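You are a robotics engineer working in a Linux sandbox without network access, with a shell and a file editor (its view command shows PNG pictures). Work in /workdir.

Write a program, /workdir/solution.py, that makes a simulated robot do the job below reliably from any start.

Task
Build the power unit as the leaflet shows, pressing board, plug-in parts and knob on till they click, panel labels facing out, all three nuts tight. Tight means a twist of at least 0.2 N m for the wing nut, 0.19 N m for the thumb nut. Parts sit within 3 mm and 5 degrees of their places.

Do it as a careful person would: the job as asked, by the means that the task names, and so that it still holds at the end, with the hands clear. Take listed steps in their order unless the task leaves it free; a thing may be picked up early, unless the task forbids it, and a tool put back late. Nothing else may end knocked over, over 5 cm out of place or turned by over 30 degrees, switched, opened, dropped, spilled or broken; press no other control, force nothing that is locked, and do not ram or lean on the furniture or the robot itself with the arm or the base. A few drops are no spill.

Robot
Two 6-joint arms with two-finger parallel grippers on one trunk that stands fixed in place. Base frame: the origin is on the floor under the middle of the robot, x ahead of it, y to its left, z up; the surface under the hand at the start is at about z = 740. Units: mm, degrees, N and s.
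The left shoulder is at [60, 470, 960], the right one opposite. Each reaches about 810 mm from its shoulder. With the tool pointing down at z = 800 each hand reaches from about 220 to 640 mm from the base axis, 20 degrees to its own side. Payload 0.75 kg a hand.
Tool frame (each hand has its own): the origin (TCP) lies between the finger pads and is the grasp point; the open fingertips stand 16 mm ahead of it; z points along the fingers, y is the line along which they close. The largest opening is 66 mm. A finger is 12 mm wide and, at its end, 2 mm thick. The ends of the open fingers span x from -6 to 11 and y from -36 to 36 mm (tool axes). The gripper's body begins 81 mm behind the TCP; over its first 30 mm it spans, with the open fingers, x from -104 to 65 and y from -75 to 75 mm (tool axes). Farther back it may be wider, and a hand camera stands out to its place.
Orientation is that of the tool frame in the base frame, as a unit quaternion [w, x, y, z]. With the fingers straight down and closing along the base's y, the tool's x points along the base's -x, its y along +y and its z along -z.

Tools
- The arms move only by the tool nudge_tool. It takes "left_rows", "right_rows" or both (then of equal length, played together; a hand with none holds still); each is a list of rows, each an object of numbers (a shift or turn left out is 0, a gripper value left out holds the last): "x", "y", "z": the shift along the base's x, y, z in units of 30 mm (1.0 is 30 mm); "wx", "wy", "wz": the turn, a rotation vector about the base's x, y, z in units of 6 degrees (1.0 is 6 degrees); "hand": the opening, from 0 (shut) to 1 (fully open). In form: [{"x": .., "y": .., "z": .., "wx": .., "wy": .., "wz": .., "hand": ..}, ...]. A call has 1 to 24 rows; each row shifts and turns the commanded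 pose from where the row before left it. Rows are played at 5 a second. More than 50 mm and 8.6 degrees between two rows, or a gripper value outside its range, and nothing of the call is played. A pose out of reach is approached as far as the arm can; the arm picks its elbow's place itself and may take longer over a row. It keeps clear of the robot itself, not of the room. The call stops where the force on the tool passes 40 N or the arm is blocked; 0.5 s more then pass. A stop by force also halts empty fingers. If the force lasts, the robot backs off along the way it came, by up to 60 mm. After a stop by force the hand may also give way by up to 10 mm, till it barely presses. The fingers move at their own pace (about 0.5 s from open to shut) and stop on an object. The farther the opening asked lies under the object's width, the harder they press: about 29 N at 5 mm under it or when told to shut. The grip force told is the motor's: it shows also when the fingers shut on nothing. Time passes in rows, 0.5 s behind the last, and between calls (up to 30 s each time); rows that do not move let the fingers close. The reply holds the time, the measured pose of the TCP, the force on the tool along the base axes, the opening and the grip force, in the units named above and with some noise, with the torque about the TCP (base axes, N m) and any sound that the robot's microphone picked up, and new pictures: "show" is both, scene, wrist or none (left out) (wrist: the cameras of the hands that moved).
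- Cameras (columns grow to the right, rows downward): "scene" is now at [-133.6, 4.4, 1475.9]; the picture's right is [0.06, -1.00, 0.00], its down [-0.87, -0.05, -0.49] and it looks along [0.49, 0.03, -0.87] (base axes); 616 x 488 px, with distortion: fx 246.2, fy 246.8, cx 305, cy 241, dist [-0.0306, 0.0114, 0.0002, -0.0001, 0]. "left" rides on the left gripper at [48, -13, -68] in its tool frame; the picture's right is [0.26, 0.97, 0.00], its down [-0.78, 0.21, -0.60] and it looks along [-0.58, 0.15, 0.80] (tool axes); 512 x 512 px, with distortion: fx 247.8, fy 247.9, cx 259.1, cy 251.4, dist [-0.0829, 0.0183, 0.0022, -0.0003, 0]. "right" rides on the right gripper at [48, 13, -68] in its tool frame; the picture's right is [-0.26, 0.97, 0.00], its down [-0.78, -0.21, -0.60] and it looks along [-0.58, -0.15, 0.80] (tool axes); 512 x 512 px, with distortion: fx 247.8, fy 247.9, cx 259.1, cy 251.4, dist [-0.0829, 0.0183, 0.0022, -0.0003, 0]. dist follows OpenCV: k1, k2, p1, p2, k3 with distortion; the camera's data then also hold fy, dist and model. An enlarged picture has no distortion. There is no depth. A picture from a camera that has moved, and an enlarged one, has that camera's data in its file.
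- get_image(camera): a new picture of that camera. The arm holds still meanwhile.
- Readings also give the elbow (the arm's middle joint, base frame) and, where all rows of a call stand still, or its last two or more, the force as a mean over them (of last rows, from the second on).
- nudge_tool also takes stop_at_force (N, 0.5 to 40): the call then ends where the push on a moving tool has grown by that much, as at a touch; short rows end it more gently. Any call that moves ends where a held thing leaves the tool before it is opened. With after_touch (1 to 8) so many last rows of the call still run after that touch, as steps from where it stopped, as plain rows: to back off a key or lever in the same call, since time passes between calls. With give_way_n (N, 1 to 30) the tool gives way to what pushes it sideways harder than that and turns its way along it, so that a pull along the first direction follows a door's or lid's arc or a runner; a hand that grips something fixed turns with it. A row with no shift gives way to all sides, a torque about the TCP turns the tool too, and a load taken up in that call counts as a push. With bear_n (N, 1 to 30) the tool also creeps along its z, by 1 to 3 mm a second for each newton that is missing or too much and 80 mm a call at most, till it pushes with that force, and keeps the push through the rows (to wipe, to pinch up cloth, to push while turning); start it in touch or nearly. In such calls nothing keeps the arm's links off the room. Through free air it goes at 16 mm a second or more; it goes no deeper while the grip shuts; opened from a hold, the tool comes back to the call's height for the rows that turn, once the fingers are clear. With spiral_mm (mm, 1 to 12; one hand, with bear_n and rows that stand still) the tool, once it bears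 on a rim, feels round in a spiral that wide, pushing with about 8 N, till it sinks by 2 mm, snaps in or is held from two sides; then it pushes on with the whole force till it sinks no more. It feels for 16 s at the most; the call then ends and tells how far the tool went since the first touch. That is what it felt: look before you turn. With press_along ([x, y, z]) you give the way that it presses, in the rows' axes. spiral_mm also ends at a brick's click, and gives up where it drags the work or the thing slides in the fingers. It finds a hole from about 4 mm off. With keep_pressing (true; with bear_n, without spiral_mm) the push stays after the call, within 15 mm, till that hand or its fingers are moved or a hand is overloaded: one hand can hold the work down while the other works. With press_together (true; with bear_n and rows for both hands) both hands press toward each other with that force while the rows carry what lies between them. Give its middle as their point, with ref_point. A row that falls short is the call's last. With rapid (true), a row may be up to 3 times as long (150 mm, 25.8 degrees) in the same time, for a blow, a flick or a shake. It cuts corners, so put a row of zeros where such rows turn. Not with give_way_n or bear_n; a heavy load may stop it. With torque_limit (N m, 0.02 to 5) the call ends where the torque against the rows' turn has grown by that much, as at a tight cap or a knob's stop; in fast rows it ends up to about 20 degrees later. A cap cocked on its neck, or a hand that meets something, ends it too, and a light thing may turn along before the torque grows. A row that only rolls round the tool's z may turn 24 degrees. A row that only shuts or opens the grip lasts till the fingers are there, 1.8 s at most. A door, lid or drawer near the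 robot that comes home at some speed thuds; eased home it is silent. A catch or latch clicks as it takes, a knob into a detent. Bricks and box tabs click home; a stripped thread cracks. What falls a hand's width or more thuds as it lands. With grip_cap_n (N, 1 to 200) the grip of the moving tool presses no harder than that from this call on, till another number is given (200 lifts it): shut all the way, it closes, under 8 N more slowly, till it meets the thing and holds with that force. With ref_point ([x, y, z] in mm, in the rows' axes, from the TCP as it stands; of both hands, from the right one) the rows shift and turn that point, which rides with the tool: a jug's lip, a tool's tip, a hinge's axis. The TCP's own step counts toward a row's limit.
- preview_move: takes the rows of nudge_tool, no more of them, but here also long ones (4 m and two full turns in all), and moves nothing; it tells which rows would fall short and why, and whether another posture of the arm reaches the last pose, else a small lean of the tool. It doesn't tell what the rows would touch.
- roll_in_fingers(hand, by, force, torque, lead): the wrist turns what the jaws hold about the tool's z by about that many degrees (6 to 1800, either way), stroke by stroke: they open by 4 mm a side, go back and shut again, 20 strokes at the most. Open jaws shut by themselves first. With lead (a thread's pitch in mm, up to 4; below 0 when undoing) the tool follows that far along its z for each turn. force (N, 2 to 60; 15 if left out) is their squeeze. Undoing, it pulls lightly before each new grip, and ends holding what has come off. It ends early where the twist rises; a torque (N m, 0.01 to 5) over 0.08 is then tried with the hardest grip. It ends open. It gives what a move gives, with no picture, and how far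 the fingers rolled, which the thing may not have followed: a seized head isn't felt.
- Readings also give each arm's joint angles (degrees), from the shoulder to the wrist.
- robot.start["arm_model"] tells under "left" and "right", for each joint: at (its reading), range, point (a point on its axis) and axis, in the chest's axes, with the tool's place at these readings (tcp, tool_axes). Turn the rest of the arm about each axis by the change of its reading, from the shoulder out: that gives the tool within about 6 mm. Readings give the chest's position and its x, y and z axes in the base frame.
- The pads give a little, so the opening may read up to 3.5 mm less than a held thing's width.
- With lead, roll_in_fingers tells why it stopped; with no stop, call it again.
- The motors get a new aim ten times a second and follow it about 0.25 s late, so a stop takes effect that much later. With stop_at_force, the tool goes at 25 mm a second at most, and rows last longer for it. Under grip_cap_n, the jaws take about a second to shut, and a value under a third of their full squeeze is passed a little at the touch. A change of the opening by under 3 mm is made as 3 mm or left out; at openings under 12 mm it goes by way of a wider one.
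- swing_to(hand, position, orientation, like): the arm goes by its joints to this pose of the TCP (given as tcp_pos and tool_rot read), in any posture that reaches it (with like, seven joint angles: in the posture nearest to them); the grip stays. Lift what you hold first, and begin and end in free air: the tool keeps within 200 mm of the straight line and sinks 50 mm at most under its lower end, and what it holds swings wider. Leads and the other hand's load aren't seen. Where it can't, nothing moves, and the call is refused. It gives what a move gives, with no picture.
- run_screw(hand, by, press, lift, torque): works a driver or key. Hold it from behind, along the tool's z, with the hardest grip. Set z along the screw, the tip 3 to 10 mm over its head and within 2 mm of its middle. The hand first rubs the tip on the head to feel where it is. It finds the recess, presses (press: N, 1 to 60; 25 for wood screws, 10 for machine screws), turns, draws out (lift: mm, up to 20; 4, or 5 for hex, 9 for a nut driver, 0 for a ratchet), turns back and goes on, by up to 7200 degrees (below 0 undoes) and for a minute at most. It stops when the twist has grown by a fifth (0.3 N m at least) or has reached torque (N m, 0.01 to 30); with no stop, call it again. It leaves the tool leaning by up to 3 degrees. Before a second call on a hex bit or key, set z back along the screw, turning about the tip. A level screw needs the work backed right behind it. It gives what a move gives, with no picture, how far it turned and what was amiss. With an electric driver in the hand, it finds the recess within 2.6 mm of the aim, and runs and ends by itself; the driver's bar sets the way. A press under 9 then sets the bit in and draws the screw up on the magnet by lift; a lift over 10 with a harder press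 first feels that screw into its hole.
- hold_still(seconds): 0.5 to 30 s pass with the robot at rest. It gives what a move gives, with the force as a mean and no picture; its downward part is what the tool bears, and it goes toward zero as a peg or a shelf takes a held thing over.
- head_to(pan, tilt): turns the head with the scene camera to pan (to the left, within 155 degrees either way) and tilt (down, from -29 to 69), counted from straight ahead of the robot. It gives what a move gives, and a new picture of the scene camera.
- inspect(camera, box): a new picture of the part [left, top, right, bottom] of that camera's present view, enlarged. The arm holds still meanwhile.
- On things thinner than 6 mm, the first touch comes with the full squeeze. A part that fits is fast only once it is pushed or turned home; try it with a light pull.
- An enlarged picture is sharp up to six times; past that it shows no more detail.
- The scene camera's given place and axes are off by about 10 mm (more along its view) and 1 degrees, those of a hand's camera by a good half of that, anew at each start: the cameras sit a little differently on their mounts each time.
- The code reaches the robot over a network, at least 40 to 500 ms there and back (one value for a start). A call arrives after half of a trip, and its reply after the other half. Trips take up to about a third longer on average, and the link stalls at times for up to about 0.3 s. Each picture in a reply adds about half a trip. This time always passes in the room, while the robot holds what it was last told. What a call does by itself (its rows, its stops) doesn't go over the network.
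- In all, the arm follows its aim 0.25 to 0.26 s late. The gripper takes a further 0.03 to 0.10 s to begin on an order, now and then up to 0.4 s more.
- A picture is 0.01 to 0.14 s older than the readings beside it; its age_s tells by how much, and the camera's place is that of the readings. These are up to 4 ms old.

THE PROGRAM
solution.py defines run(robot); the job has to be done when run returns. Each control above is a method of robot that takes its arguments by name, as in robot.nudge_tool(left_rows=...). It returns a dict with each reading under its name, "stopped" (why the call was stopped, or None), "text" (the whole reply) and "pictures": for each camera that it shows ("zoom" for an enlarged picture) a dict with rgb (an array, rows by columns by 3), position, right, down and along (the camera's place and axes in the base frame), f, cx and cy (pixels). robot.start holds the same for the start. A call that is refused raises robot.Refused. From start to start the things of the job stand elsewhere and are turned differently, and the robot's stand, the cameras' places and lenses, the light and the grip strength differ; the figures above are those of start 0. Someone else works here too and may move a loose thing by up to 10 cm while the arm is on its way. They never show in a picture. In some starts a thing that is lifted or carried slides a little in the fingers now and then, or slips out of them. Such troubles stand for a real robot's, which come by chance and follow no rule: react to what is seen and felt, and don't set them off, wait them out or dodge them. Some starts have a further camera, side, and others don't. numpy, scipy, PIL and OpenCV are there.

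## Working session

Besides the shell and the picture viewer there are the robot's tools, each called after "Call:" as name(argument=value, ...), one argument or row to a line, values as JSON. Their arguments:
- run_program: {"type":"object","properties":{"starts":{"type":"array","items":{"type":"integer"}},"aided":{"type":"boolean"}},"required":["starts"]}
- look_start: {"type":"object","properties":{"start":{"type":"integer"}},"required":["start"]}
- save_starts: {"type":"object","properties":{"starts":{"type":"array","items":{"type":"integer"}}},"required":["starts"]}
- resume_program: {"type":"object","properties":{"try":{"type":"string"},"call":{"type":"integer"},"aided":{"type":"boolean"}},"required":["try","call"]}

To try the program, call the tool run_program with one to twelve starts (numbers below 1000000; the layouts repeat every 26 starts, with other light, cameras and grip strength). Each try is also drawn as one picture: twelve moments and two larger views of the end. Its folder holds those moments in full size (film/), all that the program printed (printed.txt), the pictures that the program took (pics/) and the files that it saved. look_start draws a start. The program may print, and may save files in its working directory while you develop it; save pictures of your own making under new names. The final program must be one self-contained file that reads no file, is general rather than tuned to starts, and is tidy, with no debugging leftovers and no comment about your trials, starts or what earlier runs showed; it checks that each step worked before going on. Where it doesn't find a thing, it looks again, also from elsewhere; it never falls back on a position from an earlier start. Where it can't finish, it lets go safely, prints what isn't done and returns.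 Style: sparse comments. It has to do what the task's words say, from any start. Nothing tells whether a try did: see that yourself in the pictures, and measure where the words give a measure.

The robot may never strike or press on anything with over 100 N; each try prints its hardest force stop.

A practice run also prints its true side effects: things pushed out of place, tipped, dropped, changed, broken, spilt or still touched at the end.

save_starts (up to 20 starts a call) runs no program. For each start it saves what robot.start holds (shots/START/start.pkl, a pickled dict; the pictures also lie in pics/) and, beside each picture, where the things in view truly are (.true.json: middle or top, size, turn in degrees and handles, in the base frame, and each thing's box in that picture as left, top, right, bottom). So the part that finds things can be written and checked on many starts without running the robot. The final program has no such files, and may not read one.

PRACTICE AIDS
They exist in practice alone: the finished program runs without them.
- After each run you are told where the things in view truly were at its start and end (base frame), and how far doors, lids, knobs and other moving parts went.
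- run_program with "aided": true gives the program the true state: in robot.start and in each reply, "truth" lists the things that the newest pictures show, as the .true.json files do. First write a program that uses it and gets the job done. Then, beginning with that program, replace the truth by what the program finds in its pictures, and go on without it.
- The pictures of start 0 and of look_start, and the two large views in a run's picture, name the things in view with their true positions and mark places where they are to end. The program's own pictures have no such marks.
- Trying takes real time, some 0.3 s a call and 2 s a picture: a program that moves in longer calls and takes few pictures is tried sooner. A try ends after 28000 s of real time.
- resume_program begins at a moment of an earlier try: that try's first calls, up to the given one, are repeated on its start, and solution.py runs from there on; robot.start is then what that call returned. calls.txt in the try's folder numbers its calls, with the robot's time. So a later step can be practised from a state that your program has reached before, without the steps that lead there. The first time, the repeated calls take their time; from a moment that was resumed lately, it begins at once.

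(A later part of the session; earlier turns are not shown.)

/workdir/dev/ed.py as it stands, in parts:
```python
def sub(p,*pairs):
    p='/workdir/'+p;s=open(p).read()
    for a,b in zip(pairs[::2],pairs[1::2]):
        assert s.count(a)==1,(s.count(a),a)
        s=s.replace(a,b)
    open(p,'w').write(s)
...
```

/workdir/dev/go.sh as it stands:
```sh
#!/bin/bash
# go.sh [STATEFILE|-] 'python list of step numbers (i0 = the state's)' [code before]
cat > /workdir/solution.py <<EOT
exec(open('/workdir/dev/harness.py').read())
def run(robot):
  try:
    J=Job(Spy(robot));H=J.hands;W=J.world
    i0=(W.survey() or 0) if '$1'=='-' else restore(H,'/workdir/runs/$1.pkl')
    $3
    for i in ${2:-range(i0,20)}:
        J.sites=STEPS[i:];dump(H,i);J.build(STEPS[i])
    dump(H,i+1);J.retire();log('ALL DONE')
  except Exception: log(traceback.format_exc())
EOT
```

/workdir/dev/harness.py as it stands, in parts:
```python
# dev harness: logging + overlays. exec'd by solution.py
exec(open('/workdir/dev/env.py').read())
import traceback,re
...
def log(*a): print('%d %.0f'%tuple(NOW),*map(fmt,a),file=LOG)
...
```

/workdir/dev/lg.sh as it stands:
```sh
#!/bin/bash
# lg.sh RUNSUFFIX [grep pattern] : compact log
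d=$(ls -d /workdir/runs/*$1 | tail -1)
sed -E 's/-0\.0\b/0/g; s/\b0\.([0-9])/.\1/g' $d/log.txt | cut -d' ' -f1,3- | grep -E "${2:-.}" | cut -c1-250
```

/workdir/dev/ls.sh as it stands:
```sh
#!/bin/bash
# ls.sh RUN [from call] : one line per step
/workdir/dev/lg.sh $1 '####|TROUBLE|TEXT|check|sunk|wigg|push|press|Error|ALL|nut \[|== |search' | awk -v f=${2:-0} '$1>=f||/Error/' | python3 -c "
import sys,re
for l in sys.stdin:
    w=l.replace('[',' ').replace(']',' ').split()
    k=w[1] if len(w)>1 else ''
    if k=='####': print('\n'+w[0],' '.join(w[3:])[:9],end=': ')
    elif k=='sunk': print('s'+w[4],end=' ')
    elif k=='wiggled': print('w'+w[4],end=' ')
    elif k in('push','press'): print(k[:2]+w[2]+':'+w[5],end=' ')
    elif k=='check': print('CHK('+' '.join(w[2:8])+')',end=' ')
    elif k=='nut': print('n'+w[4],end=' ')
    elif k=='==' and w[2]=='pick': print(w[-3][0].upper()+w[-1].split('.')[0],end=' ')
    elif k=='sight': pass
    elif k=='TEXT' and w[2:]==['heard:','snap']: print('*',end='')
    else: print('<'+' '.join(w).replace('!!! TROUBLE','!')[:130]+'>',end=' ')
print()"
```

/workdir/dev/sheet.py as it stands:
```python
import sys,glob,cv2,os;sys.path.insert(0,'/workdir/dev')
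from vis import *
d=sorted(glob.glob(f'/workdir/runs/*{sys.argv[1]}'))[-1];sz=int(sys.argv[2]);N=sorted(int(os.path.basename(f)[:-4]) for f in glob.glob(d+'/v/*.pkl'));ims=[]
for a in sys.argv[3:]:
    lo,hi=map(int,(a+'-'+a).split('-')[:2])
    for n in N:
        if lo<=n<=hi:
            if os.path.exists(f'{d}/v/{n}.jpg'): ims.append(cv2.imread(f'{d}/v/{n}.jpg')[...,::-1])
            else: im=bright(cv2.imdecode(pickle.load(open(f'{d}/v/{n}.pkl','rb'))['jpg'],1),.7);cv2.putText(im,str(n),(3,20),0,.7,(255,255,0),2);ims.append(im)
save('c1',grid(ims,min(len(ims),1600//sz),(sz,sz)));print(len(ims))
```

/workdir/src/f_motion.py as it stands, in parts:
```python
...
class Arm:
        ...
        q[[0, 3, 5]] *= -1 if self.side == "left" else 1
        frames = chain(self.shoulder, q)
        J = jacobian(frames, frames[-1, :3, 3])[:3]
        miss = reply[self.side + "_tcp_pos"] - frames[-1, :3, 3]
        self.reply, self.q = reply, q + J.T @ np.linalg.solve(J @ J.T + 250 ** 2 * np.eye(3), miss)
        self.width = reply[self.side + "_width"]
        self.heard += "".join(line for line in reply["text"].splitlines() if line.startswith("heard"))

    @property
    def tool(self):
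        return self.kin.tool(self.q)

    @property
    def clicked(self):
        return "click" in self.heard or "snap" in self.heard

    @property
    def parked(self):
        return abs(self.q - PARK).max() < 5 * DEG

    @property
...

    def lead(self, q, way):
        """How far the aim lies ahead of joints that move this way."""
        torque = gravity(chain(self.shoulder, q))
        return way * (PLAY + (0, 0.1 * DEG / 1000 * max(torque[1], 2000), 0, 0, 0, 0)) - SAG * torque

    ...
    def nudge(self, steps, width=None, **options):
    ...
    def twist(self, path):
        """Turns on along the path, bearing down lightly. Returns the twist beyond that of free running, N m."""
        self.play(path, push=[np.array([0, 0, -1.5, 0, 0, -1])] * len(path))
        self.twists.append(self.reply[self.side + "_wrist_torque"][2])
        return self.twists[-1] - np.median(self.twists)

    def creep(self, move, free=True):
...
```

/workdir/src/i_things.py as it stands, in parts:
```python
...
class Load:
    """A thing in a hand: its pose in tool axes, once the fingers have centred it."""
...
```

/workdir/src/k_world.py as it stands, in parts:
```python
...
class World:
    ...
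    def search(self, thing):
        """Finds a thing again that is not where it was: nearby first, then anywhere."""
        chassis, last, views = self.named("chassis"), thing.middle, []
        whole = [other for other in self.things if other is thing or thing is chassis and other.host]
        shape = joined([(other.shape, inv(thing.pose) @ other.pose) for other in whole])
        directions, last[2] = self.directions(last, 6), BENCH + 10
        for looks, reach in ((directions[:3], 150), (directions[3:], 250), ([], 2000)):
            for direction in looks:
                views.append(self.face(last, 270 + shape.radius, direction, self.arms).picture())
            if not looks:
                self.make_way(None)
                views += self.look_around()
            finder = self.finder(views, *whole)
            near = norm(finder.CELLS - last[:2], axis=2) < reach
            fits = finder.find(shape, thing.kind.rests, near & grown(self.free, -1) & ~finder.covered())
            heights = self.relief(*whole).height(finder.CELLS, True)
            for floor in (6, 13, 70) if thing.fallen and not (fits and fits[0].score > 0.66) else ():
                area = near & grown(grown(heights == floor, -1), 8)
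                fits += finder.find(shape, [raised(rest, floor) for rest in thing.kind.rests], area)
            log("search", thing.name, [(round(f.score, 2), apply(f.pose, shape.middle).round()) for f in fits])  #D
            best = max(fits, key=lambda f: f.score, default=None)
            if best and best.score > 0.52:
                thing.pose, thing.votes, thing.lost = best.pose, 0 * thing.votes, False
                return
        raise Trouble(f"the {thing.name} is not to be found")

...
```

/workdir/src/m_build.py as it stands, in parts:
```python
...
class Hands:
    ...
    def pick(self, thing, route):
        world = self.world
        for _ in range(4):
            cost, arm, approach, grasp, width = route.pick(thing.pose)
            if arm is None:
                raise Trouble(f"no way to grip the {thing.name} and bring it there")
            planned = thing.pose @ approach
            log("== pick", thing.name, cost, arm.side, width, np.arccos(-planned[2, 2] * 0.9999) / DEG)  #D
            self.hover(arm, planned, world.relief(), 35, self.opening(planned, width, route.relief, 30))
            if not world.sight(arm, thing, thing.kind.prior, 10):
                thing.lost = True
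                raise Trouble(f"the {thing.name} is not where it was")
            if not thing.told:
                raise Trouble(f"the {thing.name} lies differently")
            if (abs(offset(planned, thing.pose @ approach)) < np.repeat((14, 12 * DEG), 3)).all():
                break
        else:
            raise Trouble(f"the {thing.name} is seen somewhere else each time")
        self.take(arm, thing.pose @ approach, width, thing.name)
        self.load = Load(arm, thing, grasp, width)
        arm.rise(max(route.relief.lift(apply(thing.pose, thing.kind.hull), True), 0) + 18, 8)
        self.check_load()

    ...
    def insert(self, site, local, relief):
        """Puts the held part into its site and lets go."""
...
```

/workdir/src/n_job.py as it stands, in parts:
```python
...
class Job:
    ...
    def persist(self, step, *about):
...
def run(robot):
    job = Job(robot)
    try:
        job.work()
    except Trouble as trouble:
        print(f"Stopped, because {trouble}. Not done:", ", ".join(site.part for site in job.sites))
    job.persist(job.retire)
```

View /workdir/pics/c1.png

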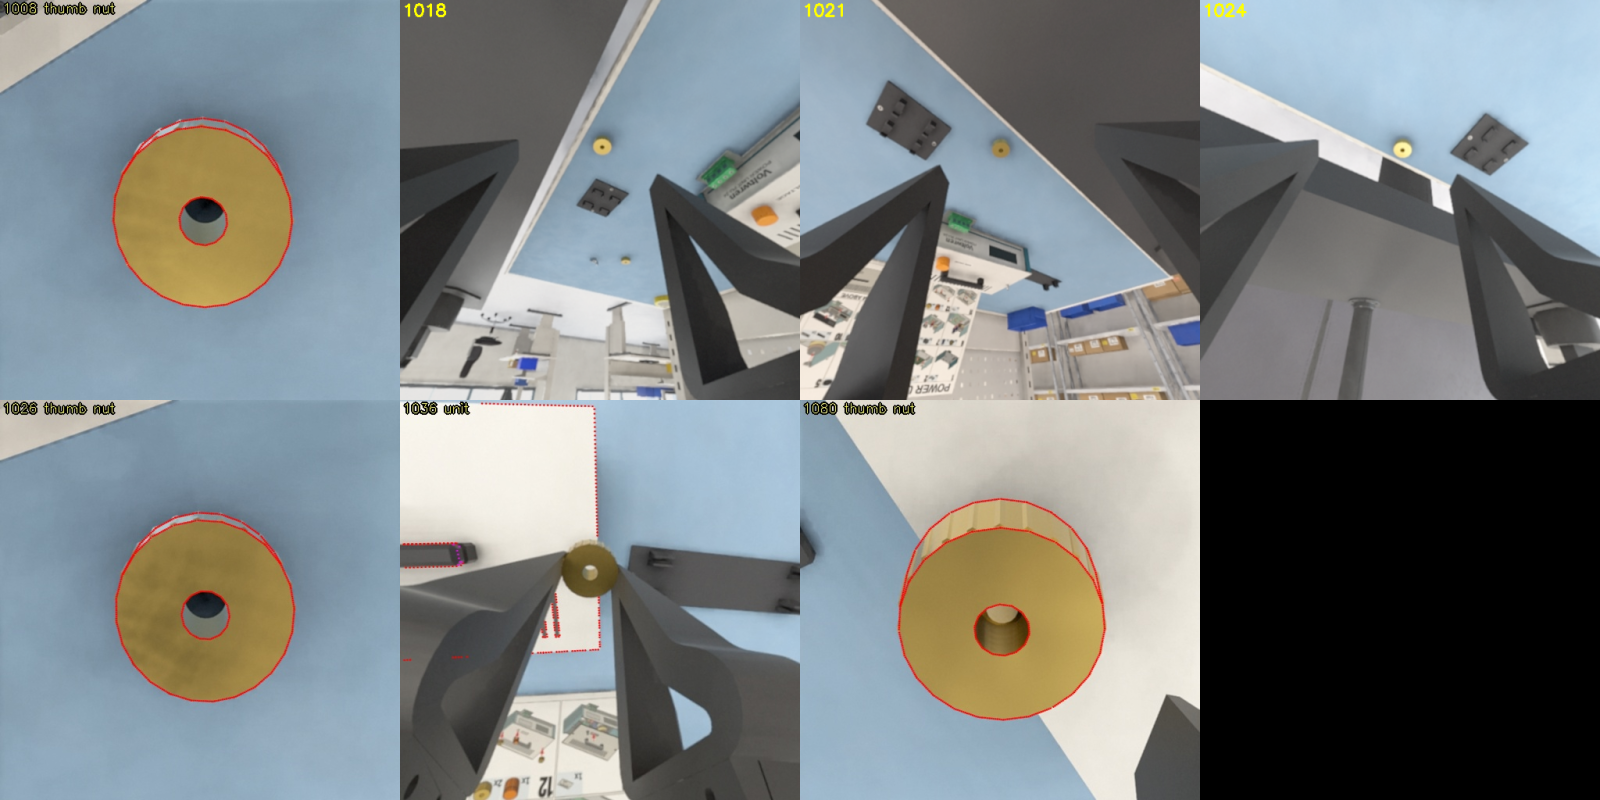

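```bash
cd /workdir && cat > /tmp/e.py <<'EOF'
import sys;sys.path.insert(0,'/workdir/dev')
from ed import *
sub('src/f_motion.py','''        self.twists.append(self.reply[self.side + "_wrist_torque"][2])
        return self.twists[-1] - np.median(self.twists)
''','''        self.twists.append(self.torque)
        readings, free = self.twists[-1:], np.median(self.twists)
        while len(readings) < 4 and np.mean(readings) > free + 0.16:
            self.nudge(np.zeros((1, 6)))
            readings.append(self.torque)
            log("readings", np.array(readings) * 100, free)  #D
        return np.mean(readings) - free
''','''    def lead(self, q, way):''','''    @property
    def torque(self):
        return self.reply[self.side + "_wrist_torque"][2]

    def lead(self, q, way):''')
sub('src/k_world.py','thing.pose, thing.votes, thing.lost = best.pose, 0 * thing.votes, False','thing.pose, thing.votes, thing.lost = best.pose, 0 * thing.votes, False')
sub('src/m_build.py','''        self.load = Load(arm, thing, grasp, width)
''','''        self.load, thing.fallen = Load(arm, thing, grasp, width), False
''')
sub('src/n_job.py','''    job.persist(job.retire)''','''    try:
        job.persist(job.retire)
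    except Trouble as trouble:
        print(f"The hands are not parked, because {trouble}.")''')
sub('dev/harness.py','TRIES=2','TRIES=4')
EOF
python3 /tmp/e.py; python3 dev/lint.py; dev/go.sh -
free -m
```

```text
attr? {'from_matrix', 'SPREAD', 'CORNER', 'CELLS', 'setter', 'from_rotvec'}
name? set() unused set()
2320 lines; long: 2
               total        used        free      shared  buff/cache   available
Mem:            3984         333        3580          13         298        3651
Swap:              0           0           0
```

Call:
run_program(
  starts=[0,2,3,6,7,12],
  aided=true,
)

```text
start 0: the program ran to its end; ended at 201 s after 125 calls; force stops 0; side effects: none; picture: runs/035_start0/film.png
truly, at the start (base frame, mm): unit chassis middle [487.0, 263.0, 781.0], turned -96.0 degrees; white transformer seat middle [270.0, 414.0, 747.0], turned -168.0 degrees; ring transformer middle [315.0, 256.0, 755.0], turned -89.0 degrees; clamp disc middle [353.0, -60.0, 744.0], turned 168.0 degrees; case fan middle [296.0, -135.0, 765.0], turned -46.0 degrees; white front panel middle [490.0, 555.0, 775.0], turned -90.0 degrees; black rear panel middle [530.0, 555.0, 775.0], turned -90.0 degrees; unit lid middle [346.0, 636.0, 753.0], turned -79.0 degrees; main board middle [530.0, 7.0, 752.0], turned -87.0 degrees; blue capacitor middle [426.0, 49.0, 752.0], turned 85.0 degrees; blue capacitor middle [465.0, -241.0, 752.0], turned 132.0 degrees; yellow choke middle [353.0, -271.0, 751.0], turned 86.0 degrees; red relay middle [572.0, -174.0, 751.0], turned 159.0 degrees; black heat sink middle [398.0, -164.0, 756.0], turned 60.0 degrees; white fuse middle [276.0, 25.0, 755.0], turned -90.0 degrees; white fuse middle [312.0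, 25.0, 755.0], turned -90.0 degrees
truly, at the end (base frame, mm): unit chassis middle [487.0, 263.0, 781.0], turned -96.0 degrees; white transformer seat middle [542.0, 338.0, 753.0], turned 154.0 degrees; ring transformer middle [315.0, 256.0, 755.0], turned -89.0 degrees; clamp disc middle [353.0, -60.0, 744.0], turned 168.0 degrees; case fan middle [296.0, -135.0, 765.0], turned -46.0 degrees; white front panel middle [490.0, 555.0, 775.0], turned -90.0 degrees; black rear panel middle [530.0, 555.0, 775.0], turned -90.0 degrees; unit lid middle [346.0, 636.0, 753.0], turned -79.0 degrees; main board middle [532.0, 5.0, 752.0], turned -86.0 degrees; blue capacitor middle [426.0, 49.0, 752.0], turned 85.0 degrees; blue capacitor middle [465.0, -241.0, 752.0], turned 132.0 degrees; yellow choke middle [353.0, -271.0, 751.0], turned 86.0 degrees; red relay middle [572.0, -174.0, 751.0], turned 159.0 degrees; black heat sink middle [398.0, -164.0, 756.0], turned 60.0 degrees; white fuse middle [276.0, 25.0, 755.0], turned -90.0 degrees; white fuse middle [312.0, 25.0, 755.0], turned -90.0 degrees

start 2: the program ran to its end; ended at 1914 s after 1516 calls; force stops 0; side effects: wj relay is still touched; picture: runs/035_start2/film.png
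truly, at the start (base frame, mm): unit chassis middle [519.0, 204.0, 781.0], turned -92.0 degrees; white transformer seat middle [363.0, 311.0, 747.0], turned -173.0 degrees; ring transformer middle [310.0, 222.0, 755.0], turned 27.0 degrees; clamp disc middle [355.0, 69.0, 744.0], turned -96.0 degrees; case fan middle [671.0, -180.0, 765.0], turned -2.0 degrees; white front panel middle [490.0, 505.0, 775.0], turned -90.0 degrees; black rear panel middle [530.0, 505.0, 775.0], turned -90.0 degrees; unit lid middle [336.0, 560.0, 753.0], turned -63.0 degrees; main board middle [505.0, -42.0, 752.0], turned -70.0 degrees; blue capacitor middle [372.0, -19.0, 752.0], turned -168.0 degrees; blue capacitor middle [498.0, -286.0, 752.0], turned 63.0 degrees; yellow choke middle [297.0, -180.0, 751.0], turned 153.0 degrees; red relay middle [628.0, -88.0, 751.0], turned -40.0 degrees; black heat sink middle [420.0, -207.0, 756.0], turned -49.0 degrees; white fuse middle [276.0, -25.0, 755.0], turned -90.0 degrees; white fuse middle [312.0, -25.0, 755.0], turned -90.0 degrees
truly, at the end (base frame, mm): unit chassis middle [519.0, 209.0, 781.0], turned -90.0 degrees; white transformer seat middle [567.0, 289.0, 753.0], turned 157.0 degrees; ring transformer middle [568.0, 288.0, 764.0], turned -13.0 degrees; clamp disc middle [567.0, 289.0, 783.0], turned -109.0 degrees; case fan middle [671.0, -180.0, 765.0], turned -2.0 degrees; white front panel middle [490.0, 505.0, 775.0], turned -90.0 degrees; black rear panel middle [530.0, 505.0, 775.0], turned -90.0 degrees; unit lid middle [336.0, 560.0, 753.0], turned -63.0 degrees; main board middle [533.0, 169.0, 764.0], turned -90.0 degrees; blue capacitor middle [534.0, 219.0, 776.0], turned -90.0 degrees; blue capacitor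 middle [572.0, 219.0, 776.0], turned -90.0 degrees; yellow choke middle [494.0, 217.0, 765.0], turned -90.0 degrees; red relay middle [495.0, 174.0, 846.0], turned -90.0 degrees; black heat sink middle [573.0, 135.0, 770.0], turned -90.0 degrees; white fuse middle [276.0, -25.0, 755.0], turned -90.0 degrees; white fuse middle [312.0, -25.0, 755.0], turned -90.0 degrees

start 3: the program ran to its end; ended at 2267 s after 1765 calls; force stops 0; side effects: wj front is still touched; picture: runs/035_start3/film.png
truly, at the start (base frame, mm): unit chassis middle [448.0, 90.0, 781.0], turned -91.0 degrees; white transformer seat middle [299.0, 203.0, 747.0], turned -74.0 degrees; ring transformer middle [263.0, 105.0, 755.0], turned 6.0 degrees; clamp disc middle [288.0, 17.0, 744.0], turned 101.0 degrees; case fan middle [634.0, -119.0, 765.0], turned 110.0 degrees; white front panel middle [490.0, 405.0, 775.0], turned -90.0 degrees; black rear panel middle [530.0, 405.0, 775.0], turned -90.0 degrees; unit lid middle [346.0, 428.0, 753.0], turned 74.0 degrees; main board middle [515.0, -145.0, 752.0], turned -90.0 degrees; blue capacitor middle [412.0, -129.0, 752.0], turned 130.0 degrees; blue capacitor middle [653.0, -293.0, 752.0], turned -66.0 degrees; yellow choke middle [358.0, -324.0, 751.0], turned -69.0 degrees; red relay middle [498.0, -388.0, 751.0], turned -78.0 degrees; black heat sink middle [502.0, -320.0, 756.0], turned -93.0 degrees; white fuse middle [276.0, -125.0, 755.0], turned -90.0 degrees; white fuse middle [312.0, -125.0, 755.0], turned -90.0 degrees
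truly, at the end (base frame, mm): unit chassis middle [406.0, 105.0, 781.0], turned -112.0 degrees; white transformer seat middle [481.0, 162.0, 753.0], turned -105.0 degrees; ring transformer middle [481.0, 162.0, 764.0], turned -38.0 degrees; clamp disc middle [481.0, 161.0, 783.0], turned 79.0 degrees; case fan middle [412.0, 189.0, 771.0], turned -112.0 degrees; white front panel middle [355.0, 127.0, 916.0], turned -112.0 degrees; black rear panel middle [530.0, 405.0, 775.0], turned -90.0 degrees; unit lid middle [346.0, 428.0, 753.0], turned 74.0 degrees; main board middle [404.0, 63.0, 764.0], turned -111.0 degrees; blue capacitor middle [424.0, 109.0, 776.0], turned -111.0 degrees; blue capacitor middle [460.0, 95.0, 776.0], turned -112.0 degrees; yellow choke middle [386.0, 121.0, 765.0], turned -112.0 degrees; red relay middle [367.0, 84.0, 770.0], turned -112.0 degrees; black heat sink middle [429.0, 17.0, 770.0], turned -112.0 degrees; white fuse middle [351.0, 37.0, 766.0], turned -111.0 degrees; white fuse middle [381.0, 25.0, 766.0], turned -111.0 degrees

start 6: the program ran to its end; ended at 340 s after 207 calls; force stops 0; side effects: none; picture: runs/035_start6/film.png
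truly, at the start (base frame, mm): unit chassis middle [430.0, 217.0, 781.0], turned -87.0 degrees; white transformer seat middle [262.0, 315.0, 747.0], turned -96.0 degrees; ring transformer middle [260.0, 193.0, 755.0], turned -24.0 degrees; clamp disc middle [251.0, 54.0, 744.0], turned 158.0 degrees; case fan middle [474.0, -262.0, 765.0], turned -120.0 degrees; white front panel middle [490.0, 505.0, 775.0], turned -90.0 degrees; black rear panel middle [530.0, 505.0, 775.0], turned -90.0 degrees; unit lid middle [324.0, 518.0, 753.0], turned 78.0 degrees; main board middle [667.0, -115.0, 752.0], turned -125.0 degrees; blue capacitor middle [584.0, 140.0, 752.0], turned -42.0 degrees; blue capacitor middle [232.0, -268.0, 752.0], turned 34.0 degrees; yellow choke middle [465.0, -47.0, 751.0], turned -101.0 degrees; red relay middle [554.0, -301.0, 751.0], turned 89.0 degrees; black heat sink middle [602.0, 61.0, 756.0], turned 83.0 degrees; white fuse middle [276.0, -25.0, 755.0], turned -90.0 degrees; white fuse middle [312.0, -25.0, 755.0], turned -90.0 degrees
truly, at the end (base frame, mm): unit chassis middle [430.0, 217.0, 781.0], turned -87.0 degrees; white transformer seat middle [474.0, 299.0, 753.0], turned -99.0 degrees; ring transformer middle [260.0, 193.0, 755.0], turned -24.0 degrees; clamp disc middle [251.0, 54.0, 744.0], turned 158.0 degrees; case fan middle [474.0, -262.0, 765.0], turned -120.0 degrees; white front panel middle [490.0, 505.0, 775.0], turned -90.0 degrees; black rear panel middle [530.0, 505.0, 775.0], turned -90.0 degrees; unit lid middle [324.0, 518.0, 753.0], turned 78.0 degrees; main board middle [351.0, -151.0, 752.0], turned 29.0 degrees; blue capacitor middle [584.0, 140.0, 752.0], turned -42.0 degrees; blue capacitor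 middle [232.0, -268.0, 752.0], turned 34.0 degrees; red relay middle [554.0, -301.0, 751.0], turned 89.0 degrees; black heat sink middle [602.0, 61.0, 756.0], turned 83.0 degrees; white fuse middle [276.0, -25.0, 755.0], turned -90.0 degrees; white fuse middle [312.0, -25.0, 755.0], turned -90.0 degrees; wing nut middle [436.0, -193.0, 747.0], turned 145.0 degrees

start 7: the program ran to its end; ended at 366 s after 198 calls; force stops 0; side effects: none; picture: runs/035_start7/film.png
truly, at the start (base frame, mm): unit chassis middle [438.0, 223.0, 781.0], turned -87.0 degrees; white transformer seat middle [249.0, 164.0, 747.0], turned -131.0 degrees; ring transformer middle [593.0, 172.0, 755.0], turned -14.0 degrees; clamp disc middle [375.0, -117.0, 744.0], turned -115.0 degrees; case fan middle [601.0, -194.0, 765.0], turned 45.0 degrees; white front panel middle [490.0, 505.0, 775.0], turned -90.0 degrees; black rear panel middle [530.0, 505.0, 775.0], turned -90.0 degrees; unit lid middle [332.0, 577.0, 753.0], turned -88.0 degrees; main board middle [552.0, -21.0, 752.0], turned 95.0 degrees; blue capacitor middle [259.0, 96.0, 752.0], turned -2.0 degrees; blue capacitor middle [273.0, 240.0, 752.0], turned 16.0 degrees; yellow choke middle [373.0, 12.0, 751.0], turned 78.0 degrees; red relay middle [285.0, -115.0, 751.0], turned 20.0 degrees; black heat sink middle [404.0, -294.0, 756.0], turned 12.0 degrees; white fuse middle [276.0, -25.0, 755.0], turned -90.0 degrees; white fuse middle [312.0, -25.0, 755.0], turned -90.0 degrees
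truly, at the end (base frame, mm): unit chassis middle [438.0, 223.0, 781.0], turned -87.0 degrees; white transformer seat middle [482.0, 305.0, 753.0], turned -135.0 degrees; ring transformer middle [593.0, 172.0, 755.0], turned -14.0 degrees; clamp disc middle [375.0, -117.0, 744.0], turned -115.0 degrees; case fan middle [601.0, -194.0, 765.0], turned 45.0 degrees; white front panel middle [490.0, 505.0, 775.0], turned -90.0 degrees; black rear panel middle [530.0, 505.0, 775.0], turned -90.0 degrees; unit lid middle [332.0, 577.0, 753.0], turned -88.0 degrees; main board middle [555.0, -18.0, 752.0], turned 94.0 degrees; blue capacitor middle [259.0, 96.0, 752.0], turned -2.0 degrees; blue capacitor middle [273.0, 240.0, 752.0], turned 16.0 degrees; yellow choke middle [373.0, 12.0, 751.0], turned 78.0 degrees; red relay middle [285.0, -115.0, 751.0], turned 20.0 degrees; black heat sink middle [404.0, -294.0, 756.0], turned 12.0 degrees; white fuse middle [276.0, -25.0, 755.0], turned -90.0 degrees; white fuse middle [312.0, -25.0, 755.0], turned -90.0 degrees

start 12: the program ran to its end; ended at 225 s after 155 calls; force stops 0; side effects: none; picture: runs/035_start12/film.png
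truly, at the start (base frame, mm): unit chassis middle [469.0, 244.0, 781.0], turned -178.0 degrees; white transformer seat middle [265.0, 328.0, 747.0], turned -109.0 degrees; ring transformer middle [268.0, 228.0, 755.0], turned 41.0 degrees; clamp disc middle [251.0, 143.0, 744.0], turned -89.0 degrees; case fan middle [296.0, -119.0, 765.0], turned -66.0 degrees; white front panel middle [490.0, 505.0, 775.0], turned -90.0 degrees; black rear panel middle [530.0, 505.0, 775.0], turned -90.0 degrees; unit lid middle [363.0, 556.0, 753.0], turned -92.0 degrees; main board middle [509.0, -22.0, 752.0], turned -89.0 degrees; blue capacitor middle [389.0, -99.0, 752.0], turned 177.0 degrees; blue capacitor middle [612.0, -233.0, 752.0], turned 154.0 degrees; yellow choke middle [525.0, -261.0, 751.0], turned 102.0 degrees; red relay middle [640.0, -137.0, 751.0], turned 148.0 degrees; black heat sink middle [515.0, -186.0, 756.0], turned 112.0 degrees; white fuse middle [276.0, -25.0, 755.0], turned -90.0 degrees; white fuse middle [312.0, -25.0, 755.0], turned -90.0 degrees
truly, at the end (base frame, mm): unit chassis middle [469.0, 244.0, 781.0], turned -178.0 degrees; white transformer seat middle [550.0, 198.0, 753.0], turned -65.0 degrees; ring transformer middle [268.0, 228.0, 755.0], turned 41.0 degrees; clamp disc middle [251.0, 143.0, 744.0], turned -89.0 degrees; case fan middle [296.0, -119.0, 765.0], turned -66.0 degrees; white front panel middle [490.0, 505.0, 775.0], turned -90.0 degrees; black rear panel middle [530.0, 505.0, 775.0], turned -90.0 degrees; unit lid middle [363.0, 556.0, 753.0], turned -92.0 degrees; main board middle [477.0, 16.0, 752.0], turned -120.0 degrees; blue capacitor middle [389.0, -99.0, 752.0], turned 177.0 degrees; blue capacitor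 middle [612.0, -233.0, 752.0], turned 154.0 degrees; yellow choke middle [525.0, -261.0, 751.0], turned 102.0 degrees; red relay middle [640.0, -137.0, 751.0], turned 148.0 degrees; black heat sink middle [515.0, -186.0, 756.0], turned 112.0 degrees; white fuse middle [276.0, -25.0, 755.0], turned -90.0 degrees; white fuse middle [312.0, -25.0, 755.0], turned -90.0 degrees
```

```bash
cd /workdir; for s in 0 2 3 6 7 12; do echo "=== $s"; dev/ls.sh 035_start$s | cut -c1-700; done
```

```text
=== 0

56 0 seat: L10 s-.2 CHK(-.6 .2 -.1 .1 .1 -.4) 
89 1 board: L29 <96 ! the fingers do not get down round the board> L30 <105 ! the fingers do not get down round the board> L30 <114 ! the fingers do not get down round the board> L30 <123 ! the fingers do not get down round the board> 
=== 2

110 0 seat: L s.3 CHK(-.4 .2 -.1 .1 .1 -.1) 
146 1 board: L30 <146 ! row 6 steps farther than a row can; nothing moved> <147 TEXT left hand out of reach, approached as far as the arm can: row 8 (row 8: joint 2 at its end (1 is at the shoulder); short > <148 TEXT left hand out of reach, approached as far as the arm can: row 1 (row 1: joint 2 at its end (1 is at the shoulder); short > L30 s2.0 pu8:1.8 *pu14:.9 CHK(.3 -.1 .4 0 .1 .2) 
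185 2 transfo: L s1.1 CHK(.7 -1.0 .2 .1 .1 0) 
217 3 disc: L s-.4 CHK(.3 -.4 -.7 0 0 .0) 
247 4 wing nu: R L s5.5 CHK(.4 .0 5.2 .7 -.3 .3) n52.7 n52.5 n51.9 n51.4 n51.2 n50.6 n50.1 n49.5 n49.1 n48.8 n48.0 n47.6 n47.5 
602 5 choke: R1 <610 ! the choke is not where it was> <619 search choke (.72, array( 248., -231., 750. ))> R9 L s1.5 pu8:1.4 pu14:1.2 *pu20:.1 CHK(.0 -.5 0 -.1 -.3 .1) 
676 6 capacit: L42 L s5.9 w2.5 s2.4 pu8:2.3 *pu14:1.2 CHK(-.2 .1 .8 .3 -.2 .1) 
732 7 capacit: R2 R41 L s2.4 pu8:2.4 *pu14:1.3 CHK(-.1 .0 .9 .3 -.2 -.3) 
807 8 heat si: R L20 s6.3 w3.0 s3.0 pu8:2.4 s2.4 pu8:2.3 pu14:3.8 pu20:3.4 CHK(-16.2 1.2 20.6 -127.9 1.2 -126.3) <886 ! the heat sink does not sit right> L9 L20 s2.8 pu8:2.4 pu14:2.3 *pu20:1.2 CHK(-.5 .2 .4 .1 .4 -.1) 
921 9 relay: R30 R42 L s8.9 w8.9 s2.1 pu8:2.0 s6.1 w6.2 s5.8 w5.6 s6.9 w7.0 s4.9 w4.7 s6.2 w6.3 s2.1 pu8:2.0 <1105 ! the relay does not go in> s5.0 w2.3 s2.2 pu8:1.8 s2.1 pu8:1.8 s6.6 w6.5 s5.4 w5.2 s9.7 w9.1 s5.0 w4.9 s9.2 w9.1 s6.7 w6.8 <1231 ! the relay does not go in> s8.1 w7.9 s1.9 pu8:1.9 s6.2 w6.1 s2.4 pu8:2.1 s6.0 w2.7 s2.6 pu8:1.8 s2.3 pu8:2.1 s6.2 w6.1 s2.4 pu8:2.2 <1365 ! the relay does not go in> s5.5 w2.2 s2.2 pu8:1.8 s2.0 pu8:1.7 s6.1 w6.0 s2.6 pu8:2.3 s6.2 w2.4 s2.4 pu8:1.9 s2.2 pu8:2.0 s6.0 w6.1 s2.8 pu8:2.7 <1513 ! the relay does not go in> 
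=== 3

56 0 seat: L s0 CHK(-.1 .0 -.2 .1 .1 -.2) 
89 1 board: R29 s2.0 pu8:1.8 pu14:1.6 *pu20:.6 CHK(.0 .2 .4 0 -.1 .6) 
130 2 transfo: L s.9 CHK(.6 .3 .2 .0 .2 0) 
158 3 disc: L s-.4 CHK(.4 -.5 -.6 .0 -.1 -.2) 
188 4 wing nu: R L s4.8 CHK(.6 0 4.2 -.1 -.5 .3) n52.3 n51.9 n51.6 n51.0 n50.5 n50.1 n49.6 n48.9 n48.5 n48.1 n47.5 n46.9 n46.5 <508 TEXT stopped in row 4 (left hand): the held thing left the tool; the commanded pose is now the measured one> <508 ! the left arm was stopped: stopped in row 4 (left hand): the held thing left the tool; the commanded pose is now the measured> n46.0 n46.2 
561 5 choke: R L s1.6 pu8:1.3 pu14:.9 *pu20:-1.5 CHK(.1 -.4 -.1 -.2 -.2 -.3) 
615 6 capacit: R2 R41 L s1.9 pu8:1.6 pu14:1.2 *pu20:-1.2 CHK(.0 -.1 .5 .0 .2 .2) 
694 7 capacit: R18 R41 L10 s1.9 pu8:1.6 pu14:1.4 *pu20:.6 CHK(-.2 0 .9 .0 -.3 -.1) 
767 8 heat si: <767 == pull right -86.9 23.3 .0> R9 s2.5 pu8:2.2 *pu14:1.2 CHK(.3 -.1 1.2 -.3 .0 .0) 
828 9 relay: R48 L s1.7 pu8:1.6 pu14:2.3 *pu20:.8 CHK(-.2 -.5 .7 .3 -.8 .1) 
890 10 fuse: R10 s4.5 pu8:2.4 *pu14:-1.2 CHK(.2 -.3 -.5 0 .1 .5) 
924 11 fuse: R10 s5.4 pu8:4.0 pu14:2.2 *pu20:-.7 CHK(.1 -.5 -.4 0 .0 .5) 
959 12 termin: R9 <976 ! something is in the way of the terminal block> R40 L s1.5 pu8:1.4 pu14:1.8 *pu20:.8 CHK(-.2 -.1 .3 .0 -.4 -.4) 
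1046 13 fan: R30 L s-.6 CHK(0 -.4 .3 .3 -.3 .1) 
1100 14 front : L s53.4 w53.3 s42.8 w42.8 s36.1 w35.9 s35.3 w35.5 s35.4 w35.4 s35.3 w35.1 s36.5 w35.5 s36.2 w36.2 <1274 ! the front panel does not go in> s35.1 w35.0 s36.1 w36.1 s35.9 w34.9 s35.4 w34.6 s35.3 w34.6 s35.2 w34.5 s35.4 w34.4 s33.8 w33.9 <1442 ! the front panel does not go in> s34.8 w34.7 s34.6 w33.6 s34.3 w33.5 s32.5 w32.5 s33.8 w33.0 s32.0 w32.0 s33.3 w32.6 s33.1 w32.3 <1600 ! the front panel does not go in> s32.6 w31.6 s32.5 w31.7 s31.4 w31.2 s30.7 w30.7 s30.5 w30.3 s29.9 w29.7 s30.8 w30.9 s43.3 w43.5 <1763 ! the front panel does not go in> 
=== 6

110 0 seat: L10 s-.6 CHK(-.1 -.3 -.3 .1 .1 -.2) 
147 1 board: R39 L30 <178 ! the fingers do not get down round the board> L30 <187 ! the fingers do not get down round the board> L30 <196 ! the fingers do not get down round the board> L30 <205 ! the fingers do not get down round the board> 
=== 7

110 0 seat: L <112 ! the seat is not where it was> <122 search seat (.96, array( 306., 156., 747. ))> L s-.2 CHK(.5 -.6 .0 .0 .1 .3) 
159 1 board: R30 <169 ! the fingers do not get down round the board> R30 <178 ! the fingers do not get down round the board> R30 <187 ! the fingers do not get down round the board> R30 <196 ! the fingers do not get down round the board> 
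=== 12

56 0 seat: L s.3 CHK(.4 .1 -.2 .0 .0 .4) 
93 1 board: R30 <103 ! a poor grip on the board> R29 L10 <134 ! the fingers do not get down round the board> L9 <143 ! the fingers do not get down round the board> L9 <153 ! the fingers do not get down round the board> 
```

```bash
cd /workdir && dev/lg.sh 035_start0 | awk '$1>=89&&$1<=105' | cut -c1-150; dev/lg.sh 035_start12 | awk '$1>=93&&$1<=143'| cut -c1-150;  dev/lg.sh 035_start7 | awk '$1>=159&&$1<=170'| cut -c1-150; for s in 2 6 7; do dev/lg.sh 035_start$s | awk '$1<=110' | grep -v '#' | cut -d' ' -f2- | tr '\n' ';' | cut -c1-700; echo; done; python3 dev/sheet.py 035_start12 400 93-150
```

```text
89 sight seat .85 .97 535 [-.1 -.3 .1 .1 .1 .0]
89 check [-.6 .2 -.1 .1 .1 -.4] 
89 #### STATE 1 board
89 == pick board 2.78 left 22 29.95
91 sight board .85 .64 526 [-.1 .0 -1.1 -.2 -.2 -.1]
96 at [1.3 -1.2 4.8 -.7 -.5 .5]
96 !!! TROUBLE the fingers do not get down round the board
98 == pick board 2.74 left 22 30.09
100 sight board .86 .63 516 [.2 .2 .1 0 .0 0]
105 at [-.3 -1.3 3.9 .3 -.4 -.5]
105 !!! TROUBLE the fingers do not get down round the board
93 sight seat .78 .97 571 [.5 -.2 -.4 .1 .3 -.5]
93 check [.4 .1 -.2 .0 .0 .4] 
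93 #### STATE 1 board
93 == pick board 2.78 right 22 30.13
97 sight board .86 .65 565 [-.8 1.5 1.3 -.3 .3 .2]
101 at [-2.2 -.9 -1.9 -.1 .7 .2]
102 grip 38.90 33.10
103 !!! TROUBLE a poor grip on the board
106 == pick board 2.78 right 22 29.87
108 sight board .84 .64 596 [7.3 -.9 -.3 -.1 .0 -.9]
112 at [-2.1 -.1 -.9 .3 .2 .2]
113 grip 21.10 32.90
115 held .83 450 [2.5 .1 -2.8 .2 -.3 -.1] 21.10
115 put 2.28 False [476.0 12.0 740.0]
117 held .83 452 [.0 0 0 .0 .0 .0] 21.10
122 down True [.1 0 2.4 .0 -.1 -.6]
125 == pick board .73 left 22 10.03
129 sight board .90 .57 553 [1.8 .7 -.1 .0 .1 -.9]
134 at [.6 -.8 4.2 .2 -.4 .0]
134 !!! TROUBLE the fingers do not get down round the board
136 == pick board .75 left 22 9.92
138 sight board .89 .60 557 [-.1 .0 -.4 0 .0 .0]
143 at [.0 -.3 4.3 .0 -.3 -.1]
143 !!! TROUBLE the fingers do not get down round the board
159 sight seat .83 .97 561 [-.2 .3 -.2 0 .3 .3]
159 check [.5 -.6 .0 .0 .1 .3] 
159 #### STATE 1 board
159 == pick board 3.62 right 22 30.10
164 sight board .87 .63 515 [-.2 -.1 -.9 .4 0 0]
169 at [-.2 .7 3.3 .2 -.5 .1]
169 !!! TROUBLE the fingers do not get down round the board
lid 97;board 65;chass 80;seat 95;lid 97;board 65;chass 80;seat 96;rack 79;fuse  87;trans 72;relay 77;capac 71/64;capac 63/30;termi 77;knob 88;choke 65;thumb 80/67;thumb 67;disc 89/45;fan 80/44;heat  42/15;wing  77;lid 97;board 71;chass 81;seat 95;lid 97;board 71;chass 80;seat 95;rack 78/12;fuse  88;trans 72;relay 77;capac 72/31;capac 64/33;termi 80;knob 90;choke 74;thumb 79/73;thumb 73;disc 89/40;fan 80/47;heat  70/34;wing  79;== pick seat .04 left 20 .81;

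lid 98;board 70;chass 73;seat 96;lid 98;board 70;chass 73;seat 96;rack 85;fuse  87;trans 76;relay 69/25;capac 61/15;capac 29/14;termi 82;knob 86;choke 65/23;thumb 78/73;thumb 73;disc 90;fan 85/40;heat  71/30;wing  73/56;lid 98;board 70;chass 72;seat 96;lid 98;board 71;chass 74;seat 96;rack 83;fuse  90;trans 74;relay 72;capac 66/12;capac 51/29;termi 81;knob 85;choke 74;thumb 80/70;thumb 70;disc 93;fan 85/51;heat  68;wing  80;== pick seat .63 left 20 10.09;

lid 98;board 74;chass 78;seat 95;lid 98;board 73;chass 78;seat 96;rack 83/10;fuse  87;trans 75;relay 69;capac 65/62;capac 62/31;termi 69;knob 84;choke 73;thumb 83/79;thumb 79;disc 91/49;fan 82/52;heat  43/23;wing  74;lid 98;board 73;chass 78;seat 97;lid 98;board 73;chass 79;seat 97;rack 82;fuse  89;trans 74;relay 74;capac 66/64;capac 64/39;termi 72;knob 86;choke 67;thumb 84/80;thumb 80;disc 94/54;fan 82/63;heat  84;wing  82;== pick seat .01 left 20 .81;

8
```

View /workdir/pics/c1.png

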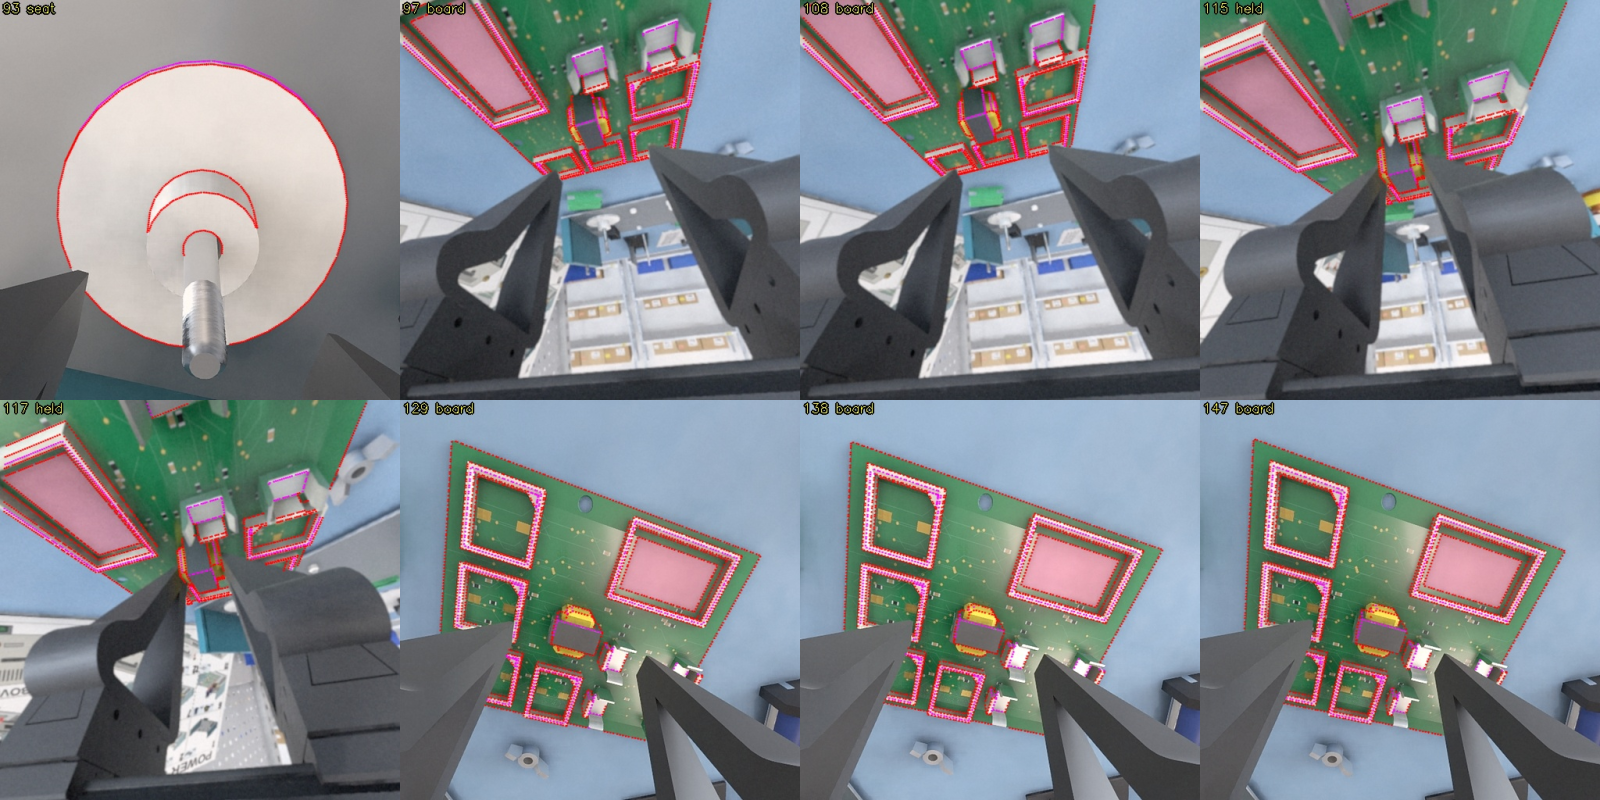

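```bash
cd /workdir && dev/lg.sh 035_start2 | awk '$1>=828&&$1<=886' | cut -c1-110;  dev/lg.sh 035_start2 | awk '$1>=965&&$1<=1030' | cut -c1-110; python3 dev/sheet.py 035_start2 320 840-850 866-886 975-1012
```

```text
830 sight heat sink .97 .45 600 [1.7 -.5 -.3 .3 -.5 -.3]
834 at [.1 -.1 .9 -.3 -.1 .0]
835 grip 29.20 29.00
837 held .90 629 [.5 .0 -.9 .0 .0 -.1] 29.20
837 put 1.03 True [572.0 136.6 753.8]
839 held .69 630 [0 .0 -.2 .2 -.2 .0] 29.20
840 unit .78 331 [.0 .2 .3 .5 -.1 0]
843 held .63 624 [.0 .0 0 -.1 0 .0] 29.20
844 unit .69 317 [.1 -.3 -.3 -.1 0 .1]
845 at [-.4 -.3 2.4 0 -.4 -.6]
849 at [.8 .3 .8 -.3 -.1 .2]
853 at [.1 -.3 .8 .3 .1 -.1]
855 sunk [1.2 .3 6.3 .2 -.1 -.2]
856 wiggled [.4 .3 3.0 .3 .1 -.6]
857 sunk [.2 .4 3.0 .2 .2 -.6]
858 push 8 [.6 .4 2.4 .1 .1 -.3] [10.1 -5.1 11.9]
859 held .75 482 [2.3 -1.7 -3.1 .7 1.7 -1.1] 29.00
862 held .77 523 [-2.2 1.6 4.7 -.8 -.4 .8] 29.00
863 unit .80 316 [-.1 .2 -.1 -.3 -.2 0]
866 held .67 630 [.1 .1 -1.7 .0 -.8 .1] 29.00
867 unit .69 340 [.2 -.2 .1 .2 .1 .1]
868 at [.3 .8 1.2 -1.1 .0 .3]
872 at [.7 .4 -.4 0 0 .0]
875 sunk [.5 .1 2.4 -.2 .0 .1]
876 push 8 [.2 .4 2.3 -.1 .2 .1] [-7.6 4.0 11.2]
877 held .79 479 [2.0 -1.4 -2.6 .5 1.3 -.7] 29.00
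878 push 14 [-1.4 3.2 3.8 1.3 1.0 .6] [-1.2 .5 16.2]
879 held .81 466 [-.3 .2 .4 -.1 -.2 .1] 29.00
880 push 20 [-1.4 2.9 3.4 1.1 .9 .6] [-3.9 .4 20.5]
881 held .81 461 [-.1 .1 .1 -.1 -.1 .1] 29.00
885 unit .79 307 [-.3 0 .0 .2 .0 -.2]
886 sight heat sink .67 .49 547 [-15.5 -2.1 15.6 128.1 -1.4 125.2]
886 check [-16.2 1.2 20.6 -127.9 1.2 -126.3] 
886 !!! TROUBLE the heat sink does not sit right
969 down True [-1.3 -.3 .0 .3 -.1 .0]
972 == pick relay .03 left 28 .81
975 sight relay .68 .54 534 [-.1 0 .4 -1.0 -.6 .4]
979 at [.8 .8 -.1 .1 .4 .3]
980 grip 26.90 29.10
982 held .70 510 [.3 .1 .8 -.2 3.4 .1] 26.90
982 put .09 True [490.1 176.9 753.5]
984 held .70 518 [.3 0 -.6 .2 -.1 .0] 26.90
985 unit .79 318 [-.6 -.3 -.1 .2 .1 .2]
988 held .66 516 [.7 0 -3.1 -.1 -4.0 .0] 26.90
989 unit .76 277 [.2 -.2 .0 .2 .0 .0]
990 at [.7 .3 1.2 -4.0 .1 .0]
994 at [1.2 .5 1.4 0 0 .1]
998 at [.6 .8 1.0 .1 .2 .3]
999 sunk [.8 .7 8.9 .1 .1 .4]
1000 wiggled [.9 .8 8.9 .2 .0 .3]
1002 held .74 511 [-.6 .0 3.0 .0 4.1 -.2] 26.90
1003 unit .83 308 [.0 .2 .1 -.1 .0 0]
1006 held .72 512 [.1 .0 0 .0 .1 0] 26.90
1007 unit .75 285 [.0 .0 .1 .1 -.1 .0]
1008 at [1.6 -1.0 6.8 -.6 -1.1 .3]
1012 at [-.5 .1 -.5 .3 .1 -.3]
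1015 sunk [.3 .3 2.1 .3 -.1 -.3]
1016 push 8 [.3 .3 2.0 .3 -.1 -.2] [-4.7 3.4 11.9]
1017 held .65 470 [.6 -.1 -2.9 .0 -4.1 .1] 26.90
1020 held .74 512 [-.7 .1 2.9 0 4.0 -.1] 26.90
1021 unit .81 319 [-.1 .1 -.3 -.1 0 0]
1024 held .72 513 [.1 .0 0 .0 .2 0] 26.90
1025 unit .80 291 [.1 -.3 .2 .1 .1 .0]
1026 at [1.2 -1.3 6.1 -.6 -.9 .3]
1030 at [-.2 .2 .0 0 .2 .5]
20
```

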